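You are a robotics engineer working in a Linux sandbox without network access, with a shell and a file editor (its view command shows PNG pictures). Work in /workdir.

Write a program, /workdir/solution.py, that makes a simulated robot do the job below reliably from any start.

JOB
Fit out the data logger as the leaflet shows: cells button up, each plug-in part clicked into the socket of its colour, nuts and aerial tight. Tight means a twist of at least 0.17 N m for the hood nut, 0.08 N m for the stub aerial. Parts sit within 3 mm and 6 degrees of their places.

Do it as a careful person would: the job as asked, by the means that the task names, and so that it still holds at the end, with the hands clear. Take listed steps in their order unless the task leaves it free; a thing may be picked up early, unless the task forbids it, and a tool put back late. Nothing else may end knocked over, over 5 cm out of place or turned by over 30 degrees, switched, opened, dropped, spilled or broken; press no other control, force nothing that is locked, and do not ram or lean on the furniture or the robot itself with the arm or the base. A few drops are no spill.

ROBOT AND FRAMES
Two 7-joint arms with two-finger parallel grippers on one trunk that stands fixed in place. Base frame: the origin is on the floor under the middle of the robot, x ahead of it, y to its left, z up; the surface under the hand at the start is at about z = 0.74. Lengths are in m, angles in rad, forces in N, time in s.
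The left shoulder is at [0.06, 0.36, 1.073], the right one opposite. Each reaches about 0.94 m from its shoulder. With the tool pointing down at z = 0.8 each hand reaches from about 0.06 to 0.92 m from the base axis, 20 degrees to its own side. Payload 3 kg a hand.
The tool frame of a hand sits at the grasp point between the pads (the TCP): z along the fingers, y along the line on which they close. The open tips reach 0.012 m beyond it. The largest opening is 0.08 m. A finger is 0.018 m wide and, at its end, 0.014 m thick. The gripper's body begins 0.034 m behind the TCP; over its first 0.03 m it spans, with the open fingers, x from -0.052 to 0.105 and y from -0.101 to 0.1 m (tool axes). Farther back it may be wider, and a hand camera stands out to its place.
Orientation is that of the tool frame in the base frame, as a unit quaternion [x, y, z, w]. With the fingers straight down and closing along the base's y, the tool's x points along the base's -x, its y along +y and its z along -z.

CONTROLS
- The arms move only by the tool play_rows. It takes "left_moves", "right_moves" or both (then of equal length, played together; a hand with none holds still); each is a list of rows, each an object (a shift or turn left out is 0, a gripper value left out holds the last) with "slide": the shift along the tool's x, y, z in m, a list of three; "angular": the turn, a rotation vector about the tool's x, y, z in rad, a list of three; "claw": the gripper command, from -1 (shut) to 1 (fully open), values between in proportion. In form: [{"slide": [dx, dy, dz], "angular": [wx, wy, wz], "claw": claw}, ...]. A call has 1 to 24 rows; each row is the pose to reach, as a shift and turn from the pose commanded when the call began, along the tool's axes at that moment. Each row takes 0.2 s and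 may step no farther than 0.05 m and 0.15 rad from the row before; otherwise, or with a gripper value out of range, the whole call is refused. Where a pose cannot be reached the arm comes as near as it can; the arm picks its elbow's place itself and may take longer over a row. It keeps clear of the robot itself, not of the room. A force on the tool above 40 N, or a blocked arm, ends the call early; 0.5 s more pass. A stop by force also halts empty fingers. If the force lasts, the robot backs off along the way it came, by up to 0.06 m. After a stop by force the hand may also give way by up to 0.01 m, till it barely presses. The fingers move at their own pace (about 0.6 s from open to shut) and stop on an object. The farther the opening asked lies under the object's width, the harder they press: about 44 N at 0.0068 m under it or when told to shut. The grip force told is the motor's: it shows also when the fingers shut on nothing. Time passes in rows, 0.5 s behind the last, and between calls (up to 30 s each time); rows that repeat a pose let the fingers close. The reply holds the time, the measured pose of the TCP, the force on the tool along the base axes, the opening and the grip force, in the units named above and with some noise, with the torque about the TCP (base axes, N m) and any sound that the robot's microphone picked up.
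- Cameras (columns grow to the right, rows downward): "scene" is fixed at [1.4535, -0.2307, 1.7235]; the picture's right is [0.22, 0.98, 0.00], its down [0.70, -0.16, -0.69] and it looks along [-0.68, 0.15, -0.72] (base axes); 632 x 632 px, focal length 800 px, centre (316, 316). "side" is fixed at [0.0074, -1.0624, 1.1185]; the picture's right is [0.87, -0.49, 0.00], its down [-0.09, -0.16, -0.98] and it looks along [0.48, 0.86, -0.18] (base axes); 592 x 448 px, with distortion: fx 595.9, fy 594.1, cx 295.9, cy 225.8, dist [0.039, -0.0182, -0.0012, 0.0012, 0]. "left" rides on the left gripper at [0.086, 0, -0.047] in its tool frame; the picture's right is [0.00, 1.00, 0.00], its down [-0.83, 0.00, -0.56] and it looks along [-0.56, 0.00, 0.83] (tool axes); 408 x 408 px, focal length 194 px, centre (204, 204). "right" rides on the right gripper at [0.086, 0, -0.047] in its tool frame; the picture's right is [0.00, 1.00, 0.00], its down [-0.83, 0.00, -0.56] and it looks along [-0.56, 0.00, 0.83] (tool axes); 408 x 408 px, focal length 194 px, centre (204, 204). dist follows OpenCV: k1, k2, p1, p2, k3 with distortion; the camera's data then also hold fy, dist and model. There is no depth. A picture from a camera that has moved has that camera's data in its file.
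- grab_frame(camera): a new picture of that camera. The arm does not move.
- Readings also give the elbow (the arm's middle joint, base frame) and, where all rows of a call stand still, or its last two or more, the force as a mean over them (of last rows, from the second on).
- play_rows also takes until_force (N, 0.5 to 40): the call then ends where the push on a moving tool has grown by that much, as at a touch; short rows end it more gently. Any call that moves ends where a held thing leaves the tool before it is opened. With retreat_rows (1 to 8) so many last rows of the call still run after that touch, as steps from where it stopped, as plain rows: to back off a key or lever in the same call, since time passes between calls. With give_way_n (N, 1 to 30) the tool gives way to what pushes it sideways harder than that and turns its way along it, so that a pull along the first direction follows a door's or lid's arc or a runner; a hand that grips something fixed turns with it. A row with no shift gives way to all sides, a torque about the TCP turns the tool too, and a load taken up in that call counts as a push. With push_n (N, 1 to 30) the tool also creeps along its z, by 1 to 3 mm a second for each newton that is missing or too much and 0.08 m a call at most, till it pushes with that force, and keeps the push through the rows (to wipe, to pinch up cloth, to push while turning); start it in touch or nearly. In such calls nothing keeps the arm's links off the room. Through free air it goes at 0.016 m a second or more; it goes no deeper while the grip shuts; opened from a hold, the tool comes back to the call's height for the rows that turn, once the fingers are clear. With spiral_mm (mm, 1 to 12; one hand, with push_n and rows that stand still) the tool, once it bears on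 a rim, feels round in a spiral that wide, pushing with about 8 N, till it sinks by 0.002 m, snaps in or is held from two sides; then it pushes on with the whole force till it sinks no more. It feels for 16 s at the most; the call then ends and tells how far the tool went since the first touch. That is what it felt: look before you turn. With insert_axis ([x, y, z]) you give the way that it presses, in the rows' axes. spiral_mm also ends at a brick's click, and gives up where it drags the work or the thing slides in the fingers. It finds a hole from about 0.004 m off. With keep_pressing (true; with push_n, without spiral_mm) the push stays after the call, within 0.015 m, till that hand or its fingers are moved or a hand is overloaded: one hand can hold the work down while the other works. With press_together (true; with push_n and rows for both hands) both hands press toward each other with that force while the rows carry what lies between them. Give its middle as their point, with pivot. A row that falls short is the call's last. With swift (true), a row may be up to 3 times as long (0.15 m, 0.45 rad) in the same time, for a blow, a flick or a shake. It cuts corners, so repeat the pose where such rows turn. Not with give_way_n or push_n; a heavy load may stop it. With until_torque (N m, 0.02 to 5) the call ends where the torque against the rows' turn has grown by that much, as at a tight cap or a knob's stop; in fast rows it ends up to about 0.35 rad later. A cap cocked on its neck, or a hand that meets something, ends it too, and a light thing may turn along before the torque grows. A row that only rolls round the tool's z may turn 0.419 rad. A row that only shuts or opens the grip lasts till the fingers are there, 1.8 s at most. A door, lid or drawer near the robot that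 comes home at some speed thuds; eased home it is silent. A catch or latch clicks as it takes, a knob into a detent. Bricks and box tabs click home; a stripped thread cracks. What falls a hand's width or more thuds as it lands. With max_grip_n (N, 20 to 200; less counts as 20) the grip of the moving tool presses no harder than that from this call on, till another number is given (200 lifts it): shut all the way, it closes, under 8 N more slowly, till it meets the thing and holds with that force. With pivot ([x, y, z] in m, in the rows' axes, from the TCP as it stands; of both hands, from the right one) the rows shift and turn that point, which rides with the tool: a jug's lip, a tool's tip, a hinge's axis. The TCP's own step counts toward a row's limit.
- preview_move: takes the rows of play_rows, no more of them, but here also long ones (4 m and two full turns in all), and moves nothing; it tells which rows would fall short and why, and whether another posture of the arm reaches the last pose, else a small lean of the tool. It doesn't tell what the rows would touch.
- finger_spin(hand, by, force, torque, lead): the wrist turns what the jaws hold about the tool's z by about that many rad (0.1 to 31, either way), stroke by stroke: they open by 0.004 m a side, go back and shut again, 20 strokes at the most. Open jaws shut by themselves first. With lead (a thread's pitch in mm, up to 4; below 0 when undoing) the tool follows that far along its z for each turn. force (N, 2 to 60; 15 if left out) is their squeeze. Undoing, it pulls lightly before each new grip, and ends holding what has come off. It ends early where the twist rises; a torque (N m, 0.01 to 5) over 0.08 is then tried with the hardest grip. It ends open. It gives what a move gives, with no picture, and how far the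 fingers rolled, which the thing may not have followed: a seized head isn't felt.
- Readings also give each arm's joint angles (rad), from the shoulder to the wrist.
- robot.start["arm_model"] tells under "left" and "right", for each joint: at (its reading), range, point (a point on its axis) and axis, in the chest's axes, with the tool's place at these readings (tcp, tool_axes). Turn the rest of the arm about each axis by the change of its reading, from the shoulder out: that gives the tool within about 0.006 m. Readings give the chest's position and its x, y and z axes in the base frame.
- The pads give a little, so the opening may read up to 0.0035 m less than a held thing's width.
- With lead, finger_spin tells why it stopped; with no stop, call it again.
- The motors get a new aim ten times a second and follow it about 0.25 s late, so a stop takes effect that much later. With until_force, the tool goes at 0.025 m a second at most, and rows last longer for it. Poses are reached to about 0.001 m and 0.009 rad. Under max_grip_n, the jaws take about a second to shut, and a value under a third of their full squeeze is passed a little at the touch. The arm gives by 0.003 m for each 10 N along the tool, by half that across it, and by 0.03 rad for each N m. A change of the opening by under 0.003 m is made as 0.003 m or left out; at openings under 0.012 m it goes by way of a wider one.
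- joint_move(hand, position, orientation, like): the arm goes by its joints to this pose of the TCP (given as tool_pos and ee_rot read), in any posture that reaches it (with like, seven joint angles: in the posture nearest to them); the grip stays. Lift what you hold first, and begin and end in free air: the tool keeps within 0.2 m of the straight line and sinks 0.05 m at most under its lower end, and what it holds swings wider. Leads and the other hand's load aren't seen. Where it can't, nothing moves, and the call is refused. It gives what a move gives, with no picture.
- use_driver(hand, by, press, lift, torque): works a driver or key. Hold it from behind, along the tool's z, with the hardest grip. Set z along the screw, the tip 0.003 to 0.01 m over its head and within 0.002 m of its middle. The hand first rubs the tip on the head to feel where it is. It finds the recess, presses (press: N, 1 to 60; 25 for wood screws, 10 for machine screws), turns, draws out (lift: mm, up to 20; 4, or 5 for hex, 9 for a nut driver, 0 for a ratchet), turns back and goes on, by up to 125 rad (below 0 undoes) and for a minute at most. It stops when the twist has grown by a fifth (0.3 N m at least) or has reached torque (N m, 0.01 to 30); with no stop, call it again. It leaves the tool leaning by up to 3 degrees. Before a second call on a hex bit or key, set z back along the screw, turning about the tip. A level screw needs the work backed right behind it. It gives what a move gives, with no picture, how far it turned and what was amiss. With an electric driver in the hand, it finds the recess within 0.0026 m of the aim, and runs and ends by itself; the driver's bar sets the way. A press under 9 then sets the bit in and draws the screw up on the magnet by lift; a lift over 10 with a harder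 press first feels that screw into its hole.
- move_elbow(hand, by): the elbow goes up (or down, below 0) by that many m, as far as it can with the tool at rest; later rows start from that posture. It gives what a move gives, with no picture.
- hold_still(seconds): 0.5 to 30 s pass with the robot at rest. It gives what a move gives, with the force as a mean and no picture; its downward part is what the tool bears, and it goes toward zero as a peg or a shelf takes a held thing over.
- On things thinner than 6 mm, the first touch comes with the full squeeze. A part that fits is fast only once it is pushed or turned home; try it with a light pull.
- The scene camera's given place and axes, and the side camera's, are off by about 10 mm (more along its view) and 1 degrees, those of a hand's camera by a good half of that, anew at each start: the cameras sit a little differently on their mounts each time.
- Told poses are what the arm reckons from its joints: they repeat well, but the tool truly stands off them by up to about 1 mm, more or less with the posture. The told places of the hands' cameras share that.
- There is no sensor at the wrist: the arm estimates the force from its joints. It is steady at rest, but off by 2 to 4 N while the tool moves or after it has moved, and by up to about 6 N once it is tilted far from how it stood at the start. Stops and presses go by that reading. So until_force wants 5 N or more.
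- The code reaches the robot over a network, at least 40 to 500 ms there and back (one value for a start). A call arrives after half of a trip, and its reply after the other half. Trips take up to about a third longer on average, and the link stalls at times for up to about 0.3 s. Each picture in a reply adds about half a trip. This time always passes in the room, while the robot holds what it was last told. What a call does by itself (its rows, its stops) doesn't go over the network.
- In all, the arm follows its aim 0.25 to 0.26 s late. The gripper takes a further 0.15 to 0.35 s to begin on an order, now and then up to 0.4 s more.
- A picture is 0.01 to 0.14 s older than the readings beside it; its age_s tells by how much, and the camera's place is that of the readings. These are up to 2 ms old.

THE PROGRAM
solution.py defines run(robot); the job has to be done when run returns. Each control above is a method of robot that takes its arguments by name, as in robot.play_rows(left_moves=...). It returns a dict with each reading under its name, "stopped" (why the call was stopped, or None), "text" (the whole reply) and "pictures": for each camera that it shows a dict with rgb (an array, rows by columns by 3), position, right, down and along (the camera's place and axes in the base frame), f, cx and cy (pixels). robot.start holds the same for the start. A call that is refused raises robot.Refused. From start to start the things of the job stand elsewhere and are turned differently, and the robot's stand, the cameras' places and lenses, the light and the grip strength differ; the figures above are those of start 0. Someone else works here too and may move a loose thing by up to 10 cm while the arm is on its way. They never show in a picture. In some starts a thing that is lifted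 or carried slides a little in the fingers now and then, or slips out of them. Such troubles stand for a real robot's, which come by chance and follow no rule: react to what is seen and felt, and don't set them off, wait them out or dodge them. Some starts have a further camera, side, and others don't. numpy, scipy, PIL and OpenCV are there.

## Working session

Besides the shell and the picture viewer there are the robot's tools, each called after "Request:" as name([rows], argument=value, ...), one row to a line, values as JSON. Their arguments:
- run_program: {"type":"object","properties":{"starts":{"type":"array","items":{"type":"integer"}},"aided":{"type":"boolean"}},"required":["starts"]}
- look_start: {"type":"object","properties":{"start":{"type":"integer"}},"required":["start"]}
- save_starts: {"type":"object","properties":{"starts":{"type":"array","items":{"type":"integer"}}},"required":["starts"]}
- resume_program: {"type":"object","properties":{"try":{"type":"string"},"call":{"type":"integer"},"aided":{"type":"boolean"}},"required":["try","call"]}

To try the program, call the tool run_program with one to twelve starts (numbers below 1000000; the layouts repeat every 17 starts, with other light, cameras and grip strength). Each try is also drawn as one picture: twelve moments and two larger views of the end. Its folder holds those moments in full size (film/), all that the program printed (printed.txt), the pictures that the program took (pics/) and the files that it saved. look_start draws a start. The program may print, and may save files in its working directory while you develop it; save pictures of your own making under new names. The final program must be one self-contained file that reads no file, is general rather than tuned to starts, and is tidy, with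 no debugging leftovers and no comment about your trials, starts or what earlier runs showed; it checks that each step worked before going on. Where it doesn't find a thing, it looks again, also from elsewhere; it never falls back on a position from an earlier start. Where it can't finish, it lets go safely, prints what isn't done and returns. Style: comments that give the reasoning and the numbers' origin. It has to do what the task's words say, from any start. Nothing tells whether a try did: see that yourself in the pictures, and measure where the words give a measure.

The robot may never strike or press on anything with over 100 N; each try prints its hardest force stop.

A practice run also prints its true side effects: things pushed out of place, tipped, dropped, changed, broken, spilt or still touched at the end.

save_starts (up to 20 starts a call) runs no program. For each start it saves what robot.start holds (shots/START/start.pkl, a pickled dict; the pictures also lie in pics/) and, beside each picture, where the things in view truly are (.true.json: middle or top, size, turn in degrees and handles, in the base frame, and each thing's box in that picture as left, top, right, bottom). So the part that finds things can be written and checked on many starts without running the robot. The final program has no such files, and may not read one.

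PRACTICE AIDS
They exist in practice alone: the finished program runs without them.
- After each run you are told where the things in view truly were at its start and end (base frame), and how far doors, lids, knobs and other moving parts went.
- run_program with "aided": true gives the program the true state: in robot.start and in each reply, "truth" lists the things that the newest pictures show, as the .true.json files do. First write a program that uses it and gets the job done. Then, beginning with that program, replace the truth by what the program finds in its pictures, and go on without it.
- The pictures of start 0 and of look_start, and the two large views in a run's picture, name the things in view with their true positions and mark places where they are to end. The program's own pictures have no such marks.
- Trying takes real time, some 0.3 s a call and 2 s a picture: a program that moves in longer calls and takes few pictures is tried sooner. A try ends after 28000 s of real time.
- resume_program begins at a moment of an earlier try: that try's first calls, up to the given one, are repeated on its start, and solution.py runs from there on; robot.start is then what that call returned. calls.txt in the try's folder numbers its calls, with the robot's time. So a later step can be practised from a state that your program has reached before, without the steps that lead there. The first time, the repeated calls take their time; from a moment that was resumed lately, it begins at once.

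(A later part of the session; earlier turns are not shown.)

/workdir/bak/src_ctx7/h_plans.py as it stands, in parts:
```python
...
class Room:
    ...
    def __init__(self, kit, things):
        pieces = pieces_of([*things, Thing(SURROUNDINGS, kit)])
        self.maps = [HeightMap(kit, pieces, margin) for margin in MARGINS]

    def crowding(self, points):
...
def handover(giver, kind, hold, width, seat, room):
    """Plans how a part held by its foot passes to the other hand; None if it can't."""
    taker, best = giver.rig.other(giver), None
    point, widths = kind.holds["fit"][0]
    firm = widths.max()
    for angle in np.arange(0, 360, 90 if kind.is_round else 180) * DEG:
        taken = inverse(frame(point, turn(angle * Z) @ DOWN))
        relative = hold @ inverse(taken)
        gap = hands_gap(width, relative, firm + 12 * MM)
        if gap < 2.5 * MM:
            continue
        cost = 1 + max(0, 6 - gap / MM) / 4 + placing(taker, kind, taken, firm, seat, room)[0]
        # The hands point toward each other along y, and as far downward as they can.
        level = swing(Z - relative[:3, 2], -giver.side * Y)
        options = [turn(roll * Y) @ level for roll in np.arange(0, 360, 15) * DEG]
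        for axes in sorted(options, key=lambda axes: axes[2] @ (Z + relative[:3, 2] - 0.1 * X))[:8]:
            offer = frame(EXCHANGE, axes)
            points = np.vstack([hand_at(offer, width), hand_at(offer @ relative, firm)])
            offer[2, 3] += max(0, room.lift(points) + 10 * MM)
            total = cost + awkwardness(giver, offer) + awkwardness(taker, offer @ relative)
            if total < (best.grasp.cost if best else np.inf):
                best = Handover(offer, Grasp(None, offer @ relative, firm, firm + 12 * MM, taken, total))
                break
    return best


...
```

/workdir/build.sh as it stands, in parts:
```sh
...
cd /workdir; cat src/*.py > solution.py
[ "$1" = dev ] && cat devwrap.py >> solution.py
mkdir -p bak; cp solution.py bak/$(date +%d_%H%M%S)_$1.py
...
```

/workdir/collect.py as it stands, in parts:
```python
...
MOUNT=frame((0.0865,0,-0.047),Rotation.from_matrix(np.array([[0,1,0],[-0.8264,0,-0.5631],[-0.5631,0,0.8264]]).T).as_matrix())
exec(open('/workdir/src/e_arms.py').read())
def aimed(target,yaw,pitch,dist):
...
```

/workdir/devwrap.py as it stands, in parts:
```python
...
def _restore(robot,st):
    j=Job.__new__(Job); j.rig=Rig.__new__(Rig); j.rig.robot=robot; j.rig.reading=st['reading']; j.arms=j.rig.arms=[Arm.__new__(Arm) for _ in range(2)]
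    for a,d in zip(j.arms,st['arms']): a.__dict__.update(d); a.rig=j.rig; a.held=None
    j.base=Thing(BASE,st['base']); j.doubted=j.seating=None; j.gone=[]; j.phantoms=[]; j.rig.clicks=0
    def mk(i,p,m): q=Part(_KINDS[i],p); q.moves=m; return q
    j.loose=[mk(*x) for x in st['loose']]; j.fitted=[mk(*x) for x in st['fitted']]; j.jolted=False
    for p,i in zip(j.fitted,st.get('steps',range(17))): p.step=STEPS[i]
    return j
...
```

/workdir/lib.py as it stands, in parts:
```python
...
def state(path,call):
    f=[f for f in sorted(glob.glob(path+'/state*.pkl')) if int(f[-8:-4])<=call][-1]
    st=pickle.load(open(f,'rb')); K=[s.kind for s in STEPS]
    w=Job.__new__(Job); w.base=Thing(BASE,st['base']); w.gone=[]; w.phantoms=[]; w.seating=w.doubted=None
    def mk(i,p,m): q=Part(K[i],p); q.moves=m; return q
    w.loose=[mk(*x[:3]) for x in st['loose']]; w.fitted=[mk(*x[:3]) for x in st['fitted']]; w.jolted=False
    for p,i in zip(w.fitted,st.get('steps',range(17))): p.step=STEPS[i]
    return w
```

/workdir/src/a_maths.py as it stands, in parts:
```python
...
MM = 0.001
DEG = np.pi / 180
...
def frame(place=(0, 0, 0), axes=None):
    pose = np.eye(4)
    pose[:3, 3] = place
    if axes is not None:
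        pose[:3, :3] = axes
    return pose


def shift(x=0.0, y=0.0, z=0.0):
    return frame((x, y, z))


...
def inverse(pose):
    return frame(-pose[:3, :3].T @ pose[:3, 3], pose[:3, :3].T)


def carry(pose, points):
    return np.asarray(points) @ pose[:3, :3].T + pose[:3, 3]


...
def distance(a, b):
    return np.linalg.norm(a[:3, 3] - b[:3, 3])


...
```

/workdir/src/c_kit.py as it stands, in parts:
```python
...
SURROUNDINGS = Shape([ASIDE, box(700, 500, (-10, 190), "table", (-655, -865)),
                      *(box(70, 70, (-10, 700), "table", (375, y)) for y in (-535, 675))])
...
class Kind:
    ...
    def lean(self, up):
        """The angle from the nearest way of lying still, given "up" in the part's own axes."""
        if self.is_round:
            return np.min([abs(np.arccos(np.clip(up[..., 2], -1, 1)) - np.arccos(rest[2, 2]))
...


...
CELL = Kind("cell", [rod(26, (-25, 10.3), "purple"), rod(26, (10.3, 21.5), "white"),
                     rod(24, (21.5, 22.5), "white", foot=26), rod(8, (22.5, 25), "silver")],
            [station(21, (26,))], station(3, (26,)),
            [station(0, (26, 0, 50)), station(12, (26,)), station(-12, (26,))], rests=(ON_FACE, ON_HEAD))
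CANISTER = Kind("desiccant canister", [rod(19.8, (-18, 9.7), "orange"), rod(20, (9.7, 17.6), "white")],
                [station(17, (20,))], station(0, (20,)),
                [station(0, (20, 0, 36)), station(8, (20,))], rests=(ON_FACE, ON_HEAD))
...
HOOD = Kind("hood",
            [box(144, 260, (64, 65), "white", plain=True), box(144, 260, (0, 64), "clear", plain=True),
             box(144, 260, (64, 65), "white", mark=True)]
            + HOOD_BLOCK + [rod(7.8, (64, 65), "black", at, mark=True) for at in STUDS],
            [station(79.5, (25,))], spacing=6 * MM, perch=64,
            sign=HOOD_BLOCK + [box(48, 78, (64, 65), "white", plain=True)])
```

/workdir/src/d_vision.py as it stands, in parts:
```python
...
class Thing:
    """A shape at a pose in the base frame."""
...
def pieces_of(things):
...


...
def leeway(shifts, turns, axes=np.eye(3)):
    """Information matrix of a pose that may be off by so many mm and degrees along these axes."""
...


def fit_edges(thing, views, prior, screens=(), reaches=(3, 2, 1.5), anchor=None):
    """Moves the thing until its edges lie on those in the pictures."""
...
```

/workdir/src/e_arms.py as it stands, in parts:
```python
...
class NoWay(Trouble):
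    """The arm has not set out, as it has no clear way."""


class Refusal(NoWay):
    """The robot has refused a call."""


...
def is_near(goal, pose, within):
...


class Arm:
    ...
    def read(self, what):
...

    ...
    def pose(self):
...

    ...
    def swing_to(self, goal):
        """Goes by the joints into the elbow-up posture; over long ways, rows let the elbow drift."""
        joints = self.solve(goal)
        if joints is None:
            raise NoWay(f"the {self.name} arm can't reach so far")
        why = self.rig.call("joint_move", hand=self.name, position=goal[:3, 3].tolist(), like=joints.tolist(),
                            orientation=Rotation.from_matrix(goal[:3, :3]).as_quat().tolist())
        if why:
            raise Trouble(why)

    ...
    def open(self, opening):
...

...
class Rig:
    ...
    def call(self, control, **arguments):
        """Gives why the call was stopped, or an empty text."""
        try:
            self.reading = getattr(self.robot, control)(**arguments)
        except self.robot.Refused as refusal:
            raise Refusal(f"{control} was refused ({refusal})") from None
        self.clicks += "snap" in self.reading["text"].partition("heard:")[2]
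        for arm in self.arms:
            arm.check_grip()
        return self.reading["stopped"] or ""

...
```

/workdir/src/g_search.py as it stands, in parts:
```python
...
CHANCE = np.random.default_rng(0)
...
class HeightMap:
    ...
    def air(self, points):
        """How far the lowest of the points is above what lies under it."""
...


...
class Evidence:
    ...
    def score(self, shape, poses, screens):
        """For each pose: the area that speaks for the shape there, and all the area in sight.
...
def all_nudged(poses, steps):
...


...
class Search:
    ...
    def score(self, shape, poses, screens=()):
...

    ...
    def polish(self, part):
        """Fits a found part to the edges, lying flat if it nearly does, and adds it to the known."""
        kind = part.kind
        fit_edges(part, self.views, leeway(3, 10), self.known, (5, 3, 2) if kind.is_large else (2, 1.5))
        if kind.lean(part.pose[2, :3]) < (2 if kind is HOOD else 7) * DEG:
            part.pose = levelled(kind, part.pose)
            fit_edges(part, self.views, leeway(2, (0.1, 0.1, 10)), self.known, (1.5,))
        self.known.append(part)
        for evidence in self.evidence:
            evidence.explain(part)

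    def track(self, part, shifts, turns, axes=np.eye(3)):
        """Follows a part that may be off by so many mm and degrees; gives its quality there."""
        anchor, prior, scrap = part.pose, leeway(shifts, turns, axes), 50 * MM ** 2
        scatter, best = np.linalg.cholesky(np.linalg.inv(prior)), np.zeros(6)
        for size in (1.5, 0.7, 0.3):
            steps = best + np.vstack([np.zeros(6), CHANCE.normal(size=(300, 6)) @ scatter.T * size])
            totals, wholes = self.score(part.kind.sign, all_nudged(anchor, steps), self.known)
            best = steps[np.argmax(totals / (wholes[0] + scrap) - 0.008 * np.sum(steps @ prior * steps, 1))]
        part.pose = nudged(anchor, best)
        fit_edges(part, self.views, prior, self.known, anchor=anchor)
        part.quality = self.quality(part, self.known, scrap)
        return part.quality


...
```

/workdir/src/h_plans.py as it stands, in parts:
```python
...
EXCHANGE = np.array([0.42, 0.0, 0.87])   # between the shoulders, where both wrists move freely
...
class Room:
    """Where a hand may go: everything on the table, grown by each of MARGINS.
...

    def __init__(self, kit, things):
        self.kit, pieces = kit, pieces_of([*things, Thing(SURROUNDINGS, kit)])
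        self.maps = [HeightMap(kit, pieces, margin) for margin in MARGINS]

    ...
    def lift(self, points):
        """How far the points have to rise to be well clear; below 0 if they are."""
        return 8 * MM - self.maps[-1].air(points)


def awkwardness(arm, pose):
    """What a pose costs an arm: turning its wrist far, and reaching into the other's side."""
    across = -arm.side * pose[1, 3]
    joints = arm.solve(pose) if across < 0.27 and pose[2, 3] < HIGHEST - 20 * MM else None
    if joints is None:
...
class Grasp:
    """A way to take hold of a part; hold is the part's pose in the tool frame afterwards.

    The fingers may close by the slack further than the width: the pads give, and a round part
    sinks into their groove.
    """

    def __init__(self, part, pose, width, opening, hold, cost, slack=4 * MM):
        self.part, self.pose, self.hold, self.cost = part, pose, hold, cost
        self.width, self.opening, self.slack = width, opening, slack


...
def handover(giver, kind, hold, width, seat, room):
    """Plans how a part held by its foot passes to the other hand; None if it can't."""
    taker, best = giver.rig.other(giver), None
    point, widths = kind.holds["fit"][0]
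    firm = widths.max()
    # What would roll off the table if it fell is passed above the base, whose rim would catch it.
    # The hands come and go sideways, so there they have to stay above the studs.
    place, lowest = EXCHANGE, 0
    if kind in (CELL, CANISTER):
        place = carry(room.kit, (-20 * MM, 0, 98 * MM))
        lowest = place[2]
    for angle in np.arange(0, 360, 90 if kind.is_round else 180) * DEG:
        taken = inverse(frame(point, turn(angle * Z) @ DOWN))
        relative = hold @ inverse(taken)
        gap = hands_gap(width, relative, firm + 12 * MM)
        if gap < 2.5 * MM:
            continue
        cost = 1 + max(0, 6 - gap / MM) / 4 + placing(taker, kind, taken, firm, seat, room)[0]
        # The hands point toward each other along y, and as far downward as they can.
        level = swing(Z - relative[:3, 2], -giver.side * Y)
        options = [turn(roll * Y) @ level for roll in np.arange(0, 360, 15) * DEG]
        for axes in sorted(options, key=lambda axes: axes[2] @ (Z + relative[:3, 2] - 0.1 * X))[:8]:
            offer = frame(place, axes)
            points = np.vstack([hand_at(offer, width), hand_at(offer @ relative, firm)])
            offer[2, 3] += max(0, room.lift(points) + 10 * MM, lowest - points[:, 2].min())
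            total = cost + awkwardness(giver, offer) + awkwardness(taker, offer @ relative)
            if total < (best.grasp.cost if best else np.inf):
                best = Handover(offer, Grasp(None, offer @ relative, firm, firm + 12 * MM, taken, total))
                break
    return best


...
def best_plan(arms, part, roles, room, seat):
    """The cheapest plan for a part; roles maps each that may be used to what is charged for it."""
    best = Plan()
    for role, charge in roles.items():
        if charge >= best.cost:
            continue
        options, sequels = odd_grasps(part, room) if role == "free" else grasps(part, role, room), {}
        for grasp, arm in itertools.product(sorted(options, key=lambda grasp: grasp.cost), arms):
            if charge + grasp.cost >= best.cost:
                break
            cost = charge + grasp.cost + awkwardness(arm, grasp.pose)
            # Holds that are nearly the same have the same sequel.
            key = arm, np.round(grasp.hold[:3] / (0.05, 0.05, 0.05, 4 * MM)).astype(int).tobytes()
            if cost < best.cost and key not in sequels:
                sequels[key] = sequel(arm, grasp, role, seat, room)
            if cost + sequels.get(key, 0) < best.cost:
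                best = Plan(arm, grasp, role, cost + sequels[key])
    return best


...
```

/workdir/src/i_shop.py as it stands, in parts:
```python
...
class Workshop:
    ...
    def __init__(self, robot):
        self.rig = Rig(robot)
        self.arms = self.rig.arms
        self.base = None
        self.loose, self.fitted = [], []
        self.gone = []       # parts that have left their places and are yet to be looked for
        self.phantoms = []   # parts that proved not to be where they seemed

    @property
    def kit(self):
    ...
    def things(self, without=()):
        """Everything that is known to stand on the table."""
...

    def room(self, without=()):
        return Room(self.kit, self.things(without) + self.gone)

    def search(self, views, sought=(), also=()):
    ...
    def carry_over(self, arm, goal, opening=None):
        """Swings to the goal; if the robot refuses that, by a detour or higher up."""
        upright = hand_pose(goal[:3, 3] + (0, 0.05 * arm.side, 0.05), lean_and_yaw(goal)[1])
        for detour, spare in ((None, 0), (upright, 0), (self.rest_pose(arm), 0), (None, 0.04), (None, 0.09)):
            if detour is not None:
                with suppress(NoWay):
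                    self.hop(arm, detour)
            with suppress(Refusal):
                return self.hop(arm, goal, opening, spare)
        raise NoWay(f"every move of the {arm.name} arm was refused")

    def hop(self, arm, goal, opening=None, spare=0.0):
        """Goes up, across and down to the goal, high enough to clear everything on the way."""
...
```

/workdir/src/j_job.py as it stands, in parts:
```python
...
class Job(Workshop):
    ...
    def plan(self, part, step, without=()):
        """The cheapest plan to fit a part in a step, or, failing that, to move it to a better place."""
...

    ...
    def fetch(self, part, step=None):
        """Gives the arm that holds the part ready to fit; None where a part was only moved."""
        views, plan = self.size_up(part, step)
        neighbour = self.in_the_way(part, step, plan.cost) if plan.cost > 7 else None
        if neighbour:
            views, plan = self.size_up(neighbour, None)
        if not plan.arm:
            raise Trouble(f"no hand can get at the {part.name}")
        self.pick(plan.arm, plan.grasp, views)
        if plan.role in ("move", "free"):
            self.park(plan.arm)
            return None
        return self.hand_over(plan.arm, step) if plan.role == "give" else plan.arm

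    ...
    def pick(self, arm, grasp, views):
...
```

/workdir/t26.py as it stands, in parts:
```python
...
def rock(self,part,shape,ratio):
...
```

```bash
cd /workdir && python - <<'EOF'
def sub(f,a,b,n=1):
    s=open(f).read(); assert s.count(a)>=1,(f,a); assert n!=1 or s.count(a)==1,(f,a,s.count(a)); open(f,'w').write(s.replace(a,b))
J='src/j_job.py'; H='src/h_plans.py'; I='src/i_shop.py'; G='src/g_search.py'; E='src/e_arms.py'
sub(G,'''        kind = part.kind
        fit_edges(part, self.views, leeway(3, 10), self.known, (5, 3, 2) if kind.is_large else (2, 1.5))
        if kind.lean(part.pose[2, :3]) < (2 if kind is HOOD else 7) * DEG:
''','''        kind = part.kind
        if kind.is_large:
            self.rock(part)
        fit_edges(part, self.views, leeway(3, 10), self.known, (5, 3, 2) if kind.is_large else (2, 1.5))
        if kind.lean(part.pose[2, :3]) < (2 if kind.is_large else 7) * DEG:
''')
sub(G,'''    def track(self, part''','''    def rock(self, part):
        """Finds how a large part leans, by tilting its whole outline about its sign."""
        pivot, sigmas = shift(*part.kind.sign.middle), np.r_[[4 * MM] * 3, 12 * DEG, 12 * DEG, 3 * DEG]
        for size in np.geomspace(1, 0.06, 8):
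            steps = np.vstack([np.zeros(6), CHANCE.normal(size=(300, 6)) * sigmas * size])
            poses = all_nudged(part.pose @ pivot, steps) @ inverse(pivot)
            part.pose = poses[self.score(part.shape, poses)[0].argmax()]

    def track(self, part''')
# handover: low in front
sub(H,'''        self.kit, pieces = kit, pieces_of([*things, Thing(SURROUNDINGS, kit)])
''','''        pieces = pieces_of([*things, Thing(SURROUNDINGS, kit)])
        self.failures = failures
''')
sub(H,'''    def __init__(self, kit, things):
        pieces''','''    def __init__(self, kit, things, failures=()):
        pieces''')
sub(H,'''    # What would roll off the table if it fell is passed above the base, whose rim would catch it.
    # The hands come and go sideways, so there they have to stay above the studs.
    place, lowest = EXCHANGE, 0
    if kind in (CELL, CANISTER):
        place = carry(room.kit, (-20 * MM, 0, 98 * MM))
        lowest = place[2]
''','')
sub(H,'''            offer = frame(place, axes)
''','''            offer = frame(EXCHANGE, axes)
            # What could roll off the table after a fall is passed as low as the wrists allow.
            if kind in (CELL, CANISTER):
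                offer[2, 3] += 0.2 * min(0, max(axes[2, 2], axes[2] @ relative[:3, 2]))
''')
sub(H,'''            offer[2, 3] += max(0, room.lift(points) + 10 * MM, lowest - points[:, 2].min())
''','''            # The hands come and go sideways.
            offer[2, 3] += max(0, *(room.lift(points + 35 * MM * k * Y) + 5 * MM for k in range(-4, 5)))
''')
sub(H,'''        """How far the points have to rise to be well clear; below 0 if they are."""
        return 8 * MM - self.maps[-1].air(points)
''','''        """How far the points have to rise to be well clear; below 0 if they are."""
        return 8 * MM - self.maps[-1].air(points)

    def distrust(self, hand):
        """What a grasp is charged for each failed one that closed along its line, or was just like it."""
        return 1.5 * sum(int(distance(hand, failed) < 15 * MM and abs(hand[:3, 1] @ failed[:3, 1]) > 0.9)
                         + is_near(hand, failed, 25 * MM) for failed in self.failures)
''')
sub(H,'''            cost = charge + grasp.cost + awkwardness(arm, grasp.pose)
''','''            cost = charge + grasp.cost + awkwardness(arm, grasp.pose) + room.distrust(grasp.pose)
''')
sub(H,'''    if joints is None:
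        return np.inf
    return 0.15''','''    # A pose at the end of a joint's range leaves nothing for the way there.
    if joints is None or min(*(joints - arm.lowest), *(arm.highest - joints)) < 0.05:
        return np.inf
    return 0.15''')
sub(H,'''    The fingers may close by the slack further than the width: the pads give, and a round part
    sinks into their groove.
    """

    def __init__(self, part, pose, width, opening, hold, cost, slack=4 * MM):
        self.part, self.pose, self.hold, self.cost = part, pose, hold, cost
        self.width, self.opening, self.slack = width, opening, slack
''','''    The fingers may close by the slack further than the width: the pads give, and a round part or
    the tip of a long one sinks into their groove.
    """

    def __init__(self, part, pose, width, opening, hold, cost, slack=None):
        self.part, self.pose, self.hold, self.cost = part, pose, hold, cost
        self.width, self.opening, self.slack = width, opening, slack or max(4 * MM, 0.12 * width)
''')
sub(I,'''        self.phantoms = []   # parts that proved not to be where they seemed
''','''        self.phantoms = []   # parts that proved not to be where they seemed
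        self.failures = []   # the hand's poses in grasps that have failed
''')
sub(I,'''Room(self.kit, self.things(without) + self.gone)''','''Room(self.kit, self.things(without) + self.gone, self.failures)''')
sub(I,'''        """Swings to the goal; if the robot refuses that, by a detour or higher up."""''','''        """Swings to the goal; failing that, by a detour or higher up."""''')
sub(I,'''            with suppress(Refusal):
                return self.hop(arm, goal, opening, spare)
        raise NoWay(f"every move of the {arm.name} arm was refused")''','''            with suppress(NoWay):
                return self.hop(arm, goal, opening, spare)
        raise NoWay(f"the {arm.name} arm finds no way to its goal")''')
sub(E,'''    """The arm has not set out, as it has no clear way."""


class Refusal(NoWay):
    """The robot has refused a call."""
''','''    """The arm has not set out, as it has no clear way or the robot has refused the call."""
''')
sub(E,'raise Refusal(','raise NoWay(')
sub(J,'''        self.pick(plan.arm, plan.grasp, views)
''','''        self.failures.append(plan.grasp.pose)
        self.pick(plan.arm, plan.grasp, views)
        self.failures.pop()
''')
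sub('devwrap.py','j.phantoms=[];','j.phantoms=[]; j.failures=[];')
sub('lib.py','w.phantoms=[];','w.phantoms=[]; w.failures=[];')
EOF
grep -n "Refusal" src/*.py devwrap.py; python chk.py; sed -n '/^def handover/,/^class Plan/p' src/h_plans.py
```

```text
undefined set()
attrs? set()
once []
long 9
def handover(giver, kind, hold, width, seat, room):
    """Plans how a part held by its foot passes to the other hand; None if it can't."""
    taker, best = giver.rig.other(giver), None
    point, widths = kind.holds["fit"][0]
    firm = widths.max()
    for angle in np.arange(0, 360, 90 if kind.is_round else 180) * DEG:
        taken = inverse(frame(point, turn(angle * Z) @ DOWN))
        relative = hold @ inverse(taken)
        gap = hands_gap(width, relative, firm + 12 * MM)
        if gap < 2.5 * MM:
            continue
        cost = 1 + max(0, 6 - gap / MM) / 4 + placing(taker, kind, taken, firm, seat, room)[0]
        # The hands point toward each other along y, and as far downward as they can.
        level = swing(Z - relative[:3, 2], -giver.side * Y)
        options = [turn(roll * Y) @ level for roll in np.arange(0, 360, 15) * DEG]
        for axes in sorted(options, key=lambda axes: axes[2] @ (Z + relative[:3, 2] - 0.1 * X))[:8]:
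            offer = frame(EXCHANGE, axes)
            # What could roll off the table after a fall is passed as low as the wrists allow.
            if kind in (CELL, CANISTER):
                offer[2, 3] += 0.2 * min(0, max(axes[2, 2], axes[2] @ relative[:3, 2]))
            points = np.vstack([hand_at(offer, width), hand_at(offer @ relative, firm)])
            # The hands come and go sideways.
            offer[2, 3] += max(0, *(room.lift(points + 35 * MM * k * Y) + 5 * MM for k in range(-4, 5)))
            total = cost + awkwardness(giver, offer) + awkwardness(taker, offer @ relative)
            if total < (best.grasp.cost if best else np.inf):
                best = Handover(offer, Grasp(None, offer @ relative, firm, firm + 12 * MM, taken, total))
                break
    return best


class Plan:
```

```bash
cd /workdir && python - <<'EOF'
def sub(f,a,b,n=1):
    s=open(f).read(); assert s.count(a)>=1,(f,a); assert n!=1 or s.count(a)==1,(f,a,s.count(a)); open(f,'w').write(s.replace(a,b))
H='src/h_plans.py'
sub(H,'''        """What a grasp is charged for each failed one that closed along its line, or was just like it."""
        return 1.5 * sum(int(distance(hand, failed) < 15 * MM and abs(hand[:3, 1] @ failed[:3, 1]) > 0.9)
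                         + is_near(hand, failed, 25 * MM) for failed in self.failures)
''','''        """What a grasp is charged for failed ones along its line or just like it; one may be chance."""
        likeness = sum(int(distance(hand, failed) < 15 * MM and abs(hand[:3, 1] @ failed[:3, 1]) > 0.9)
                       + is_near(hand, failed, 25 * MM) for failed in self.failures)
        return 1.5 * max(0, likeness - 2)
''')
import re,glob,numpy as np
for f in sorted(glob.glob('runs/01[68]_*/log.txt')):
    L=open(f).read().split('\n')
    for i,l in enumerate(L):
        m=re.search(r'track (.*) moved \[(.*?)\]',l)
        if m:
            v=np.array(m[2].split(),float)
            if abs(v[4])>4.5 or abs(v[0])>3 or abs(v[2])>3: print(f[5:-8],re.sub(' +',' ',l)[:150])
EOF
```

```text
016_start1 [ 592.1 c356 p77] track cell moved [-0.7 -0.1 4.2 0.1 -3.8 0. ] q 0.48 ERR [ 0.2 -1. -0.2] tilt 4/4
016_start1 [ 592.1 c356 p77] track cell moved [-1.6 -0.1 4.9 0. -0.1 0. ] q 0.44 ERR [ 0.6 -1.8 -0.9] tilt 0/4
016_start1 [1536.6 c957 p177] track hood moved [ 0.3 0.2 4.6 -0.1 -0.7 0.1] q 0.36 ERR [-0.5 -0.2 -0.2] tilt 1/0
016_start1 [1547.6 c967 p180] track hood moved [ 0.1 0.5 4.5 -0.1 -0.2 0.1] q 0.46 ERR [-0.3 0.1 -0.2] tilt 0/0
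016_start10 [1917.7 c1048 p192] track aerial moved [ 2.3 0.3 -0.7 -0.2 -7. -0. ] q 0.50 
016_start11 [1285.5 c742 p140] track radio module moved [ -0.8 0.2 4.6 -0.1 -23.4 0.1] q 0.20 ERR [ 0.2 2.2 -1.1] tilt 113/118
016_start12 [ 158.5 c83 p24] track circuit board moved [-1.7 0.2 3.6 0.5 -0.8 0.4] q 0.31 ERR [ 1. 0.4 -2.8] tilt 1/7
016_start12 [ 158.5 c83 p24] track circuit board moved [ 0.4 0.3 7.3 -0.2 0.3 -0.5] q 0.32 ERR [ 1. -2.5 -5.8] tilt 0/7
016_start12 [ 966.4 c603 p117] track yellow plug moved [-1.4 -0. 2.6 -0. 18.3 -0. ] q 0.34 ERR [-0. -0.6 -2.6] tilt 18/1
016_start4 [ 527.3 c367 p78] track white plug moved [-1.5 -0.1 5.8 -0.1 2.3 -0. ] q 0.11 ERR [-1.4 -2.4 -2. ] tilt 2/1
016_start4 [ 527.3 c367 p78] track white plug moved [-1.9 -0.1 5.9 -0. 0. -0. ] q 0.10 ERR [-1.6 -2.7 -2. ] tilt 0/1
016_start4 [1054.6 c730 p134] track hood moved [ 0.6 -1.2 12.1 -1.9 0.4 0.7] q 0.42 ERR [-0.8 0.9 -0. ] tilt 2/3
016_start4 [1064.2 c740 p137] track hood moved [ 1.2 -3.3 11.4 -2.9 0.2 0. ] q 0.53 ERR [-0.4 -0.3 -0.7] tilt 3/3
016_start4 [1760.2 c994 p192] track aerial moved [ 2.8 0.1 1.4 0.1 -5.2 0. ] q 0.49 
016_start6 [1317.2 c879 p182] track fuse moved [ 1.6 0.1 -1.1 -0. -5.8 -0. ] q 0.55 ERR [ 1.6 -1.5 0.8] tilt 96/90
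016_start7 [ 265.1 c182 p43] track cell moved [ 1.2 0. 3.5 -0. 2.5 0.1] q 0.18 ERR [0.3 0.9 1.1] tilt 48/47
016_start7 [ 265.1 c182 p43] track cell moved [ 0.8 0. 3.9 -0. 0.8 0.1] q 0.19 ERR [0.3 1.5 1.1] tilt 46/47
016_start7 [1825.0 c1052 p208] track aerial moved [ 1.5 -0.2 -6.8 -0. -10.6 0.6] q 0.44 
016_start7 [1872.5 c1087 p214] track aerial moved [ 2.5 -0.1 -0. -0. -5.7 -0. ] q 0.47 
016_start8 [1495.8 c819 p149] track aerial moved [ 2.2 0.2 0. -0. -5.3 0. ] q 0.49 
018_start17 [ 970.5 c578 p140] track white plug moved [-0.8 0.2 -1.4 0. 5.8 0. ] q 0.34 ERR [ 0.3 0.6 -0.6] tilt 96/89
018_start19 [2055.8 c1153 p214] track aerial moved [ 1.9 0.2 -0.5 0.1 -6. -0. ] q 0.50 
018_start22 [1140.3 c783 p152] track fuse moved [-2. -0.2 1.5 -0. 7.2 -0.1] q 0.57 ERR [-1.4 -1.5 -3.2] tilt 83/90
018_start22 [1186.2 c815 p158] track fuse moved [-3.4 -0.2 0.5 -0. -0.8 -0. ] q 0.50 ERR [-0.9 -0.1 0.3] tilt 44/45
018_start22 [1186.2 c815 p158] track fuse moved [-3.2 -0.3 0.4 -0. -0. -0.1] q 0.51 ERR [-0.8 -0.3 0.1] tilt 45/45
018_start26 [1127.4 c765 p167] track memory module moved [ 1.1 0. -0.9 0. 8.5 0. ] q 0.53 ERR [0.4 2.4 0.8] tilt 8/0
018_start26 [1760.5 c972 p202] track aerial moved [-0.7 0. -2.5 0. 6.3 0.2] q 0.44 
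018_start30 [ 603.6 c362 p78] track blue plug moved [0.5 0.2 0.5 0.1 5.1 0. ] q 0.23 ERR [ 0. 0.7 -0.4] tilt 5/1
018_start30 [ 813.0 c491 p97] track yellow plug moved [-0.6 0.2 -0.8 0.1 -4.6 0.1] q 0.43 ERR [ 0.6 -0.9 -0.6] tilt 5/1
018_start30 [1782.1 c888 p161] track aerial moved [-0.9 0. -0.9 -0. 6.8 -0. ] q 0.43 
018_start30 [1856.7 c931 p168] track aerial moved [ 1.9 0.2 0.1 0.3 -6.3 0. ] q 0.50 
018_start31 [ 152.4 c83 p24] track circuit board moved [ 3.1 -0.2 0.5 0.3 1.9 0. ] q 0.19 ERR [1.6 2.3 1.2] tilt 2/9
018_start31 [ 846.3 c531 p112] track white plug moved [-1.7 -0. 1.9 0. 13.8 -0. ] q 0.20 ERR [ 0.3 0.1 -3.4] tilt 103/89
018_start32 [ 681.2 c413 p97] track cell moved [-0.8 -0.3 11.6 -0. 0.5 0. ] q 0.48 ERR [-0.2 -0.2 0.8] tilt 45/45
018_start32 [ 681.2 c413 p97] track cell moved [-1. -0.2 11.7 -0. 0.3 -0. ] q 0.47 ERR [-0.1 -0.3 0.9] tilt 45/45
018_start32 [ 880.2 c545 p121] track blue plug moved [-0.3 0.2 0.5 0.2 -4.6 0. ] q 0.40 ERR [-0.6 2.8 -0.6] tilt 5/2
018_start32 [1002.9 c621 p133] track white plug moved [-1.4 -0.1 3.4 -0.1 -0.8 -0.1] q 0.43 ERR [-0. 0.4 0.3] tilt 0/1
018_start32 [1002.9 c621 p133] track white plug moved [-1.5 -0.1 3.5 -0.1 -0.1 -0.1] q 0.45 ERR [-0. 0.3 0.2] tilt 0/1
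018_start32 [1383.4 c851 p170] track memory module moved [ 0.7 -0. -1.7 0. 7. -0.1] q 0.49 ERR [-0.7 -0.5 1.6] tilt 52/45
018_start32 [1537.4 c943 p183] track hood moved [ 0.3 0. 7. -0.2 -2.2 0.2] q -0.01 ERR [0.1 5.8 9.9] tilt 2/5
018_start32 [1537.4 c943 p183] track hood moved [ 1.3 -0.1 7.5 -0.1 -0.6 0.3] q -0.00 ERR [0. 5.5 9.4] tilt 1/5
```

```bash
cd /workdir && ls && wc -l src/*.py && cat drops.json && cat build.sh
```

```text
__pycache__
ba.py
bak
build.sh
cal0.pkl
chk.py
collect.py
dev.py
devwrap.py
drops.json
jq.py
kin.py
lg.sh
lib.py
m1.py
m2.pkl
m2.py
m3.pkl
m3.py
m4.py
m5.py
meas.py
mon.txt
pics
rec.py
runs
shots
solution.py
src
start0
t1.py
t10.py
t11.py
t12.py
t13.py
t14.py
t15.py
t16.py
t17.py
t18.py
t19.py
t2.py
t20.py
t21.py
t22.py
t23.py
t24.py
t25.py
t26.py
t3.py
t4.py
t5.py
t6.py
t7.py
t8.py
t9.py
tj.py
tr.py
v
vw.py
    93 src/a_maths.py
   181 src/b_solids.py
   155 src/c_kit.py
   177 src/d_vision.py
   234 src/e_arms.py
    54 src/f_calib.py
   376 src/g_search.py
   300 src/h_plans.py
   262 src/i_shop.py
   397 src/j_job.py
  2229 total
{"17":{"handover":1},"26":{"handover":2},"31":{"handover":2},"32":{"handover":1},
 "19":{"hood":0.9},"22":{"hood":0.5}}
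#!/bin/bash
# build.sh dev|final
cd /workdir; cat src/*.py > solution.py
[ "$1" = dev ] && cat devwrap.py >> solution.py
mkdir -p bak; cp solution.py bak/$(date +%d_%H%M%S)_$1.py
python -c "import ast;ast.parse(open('solution.py').read())"; wc -l solution.py
```

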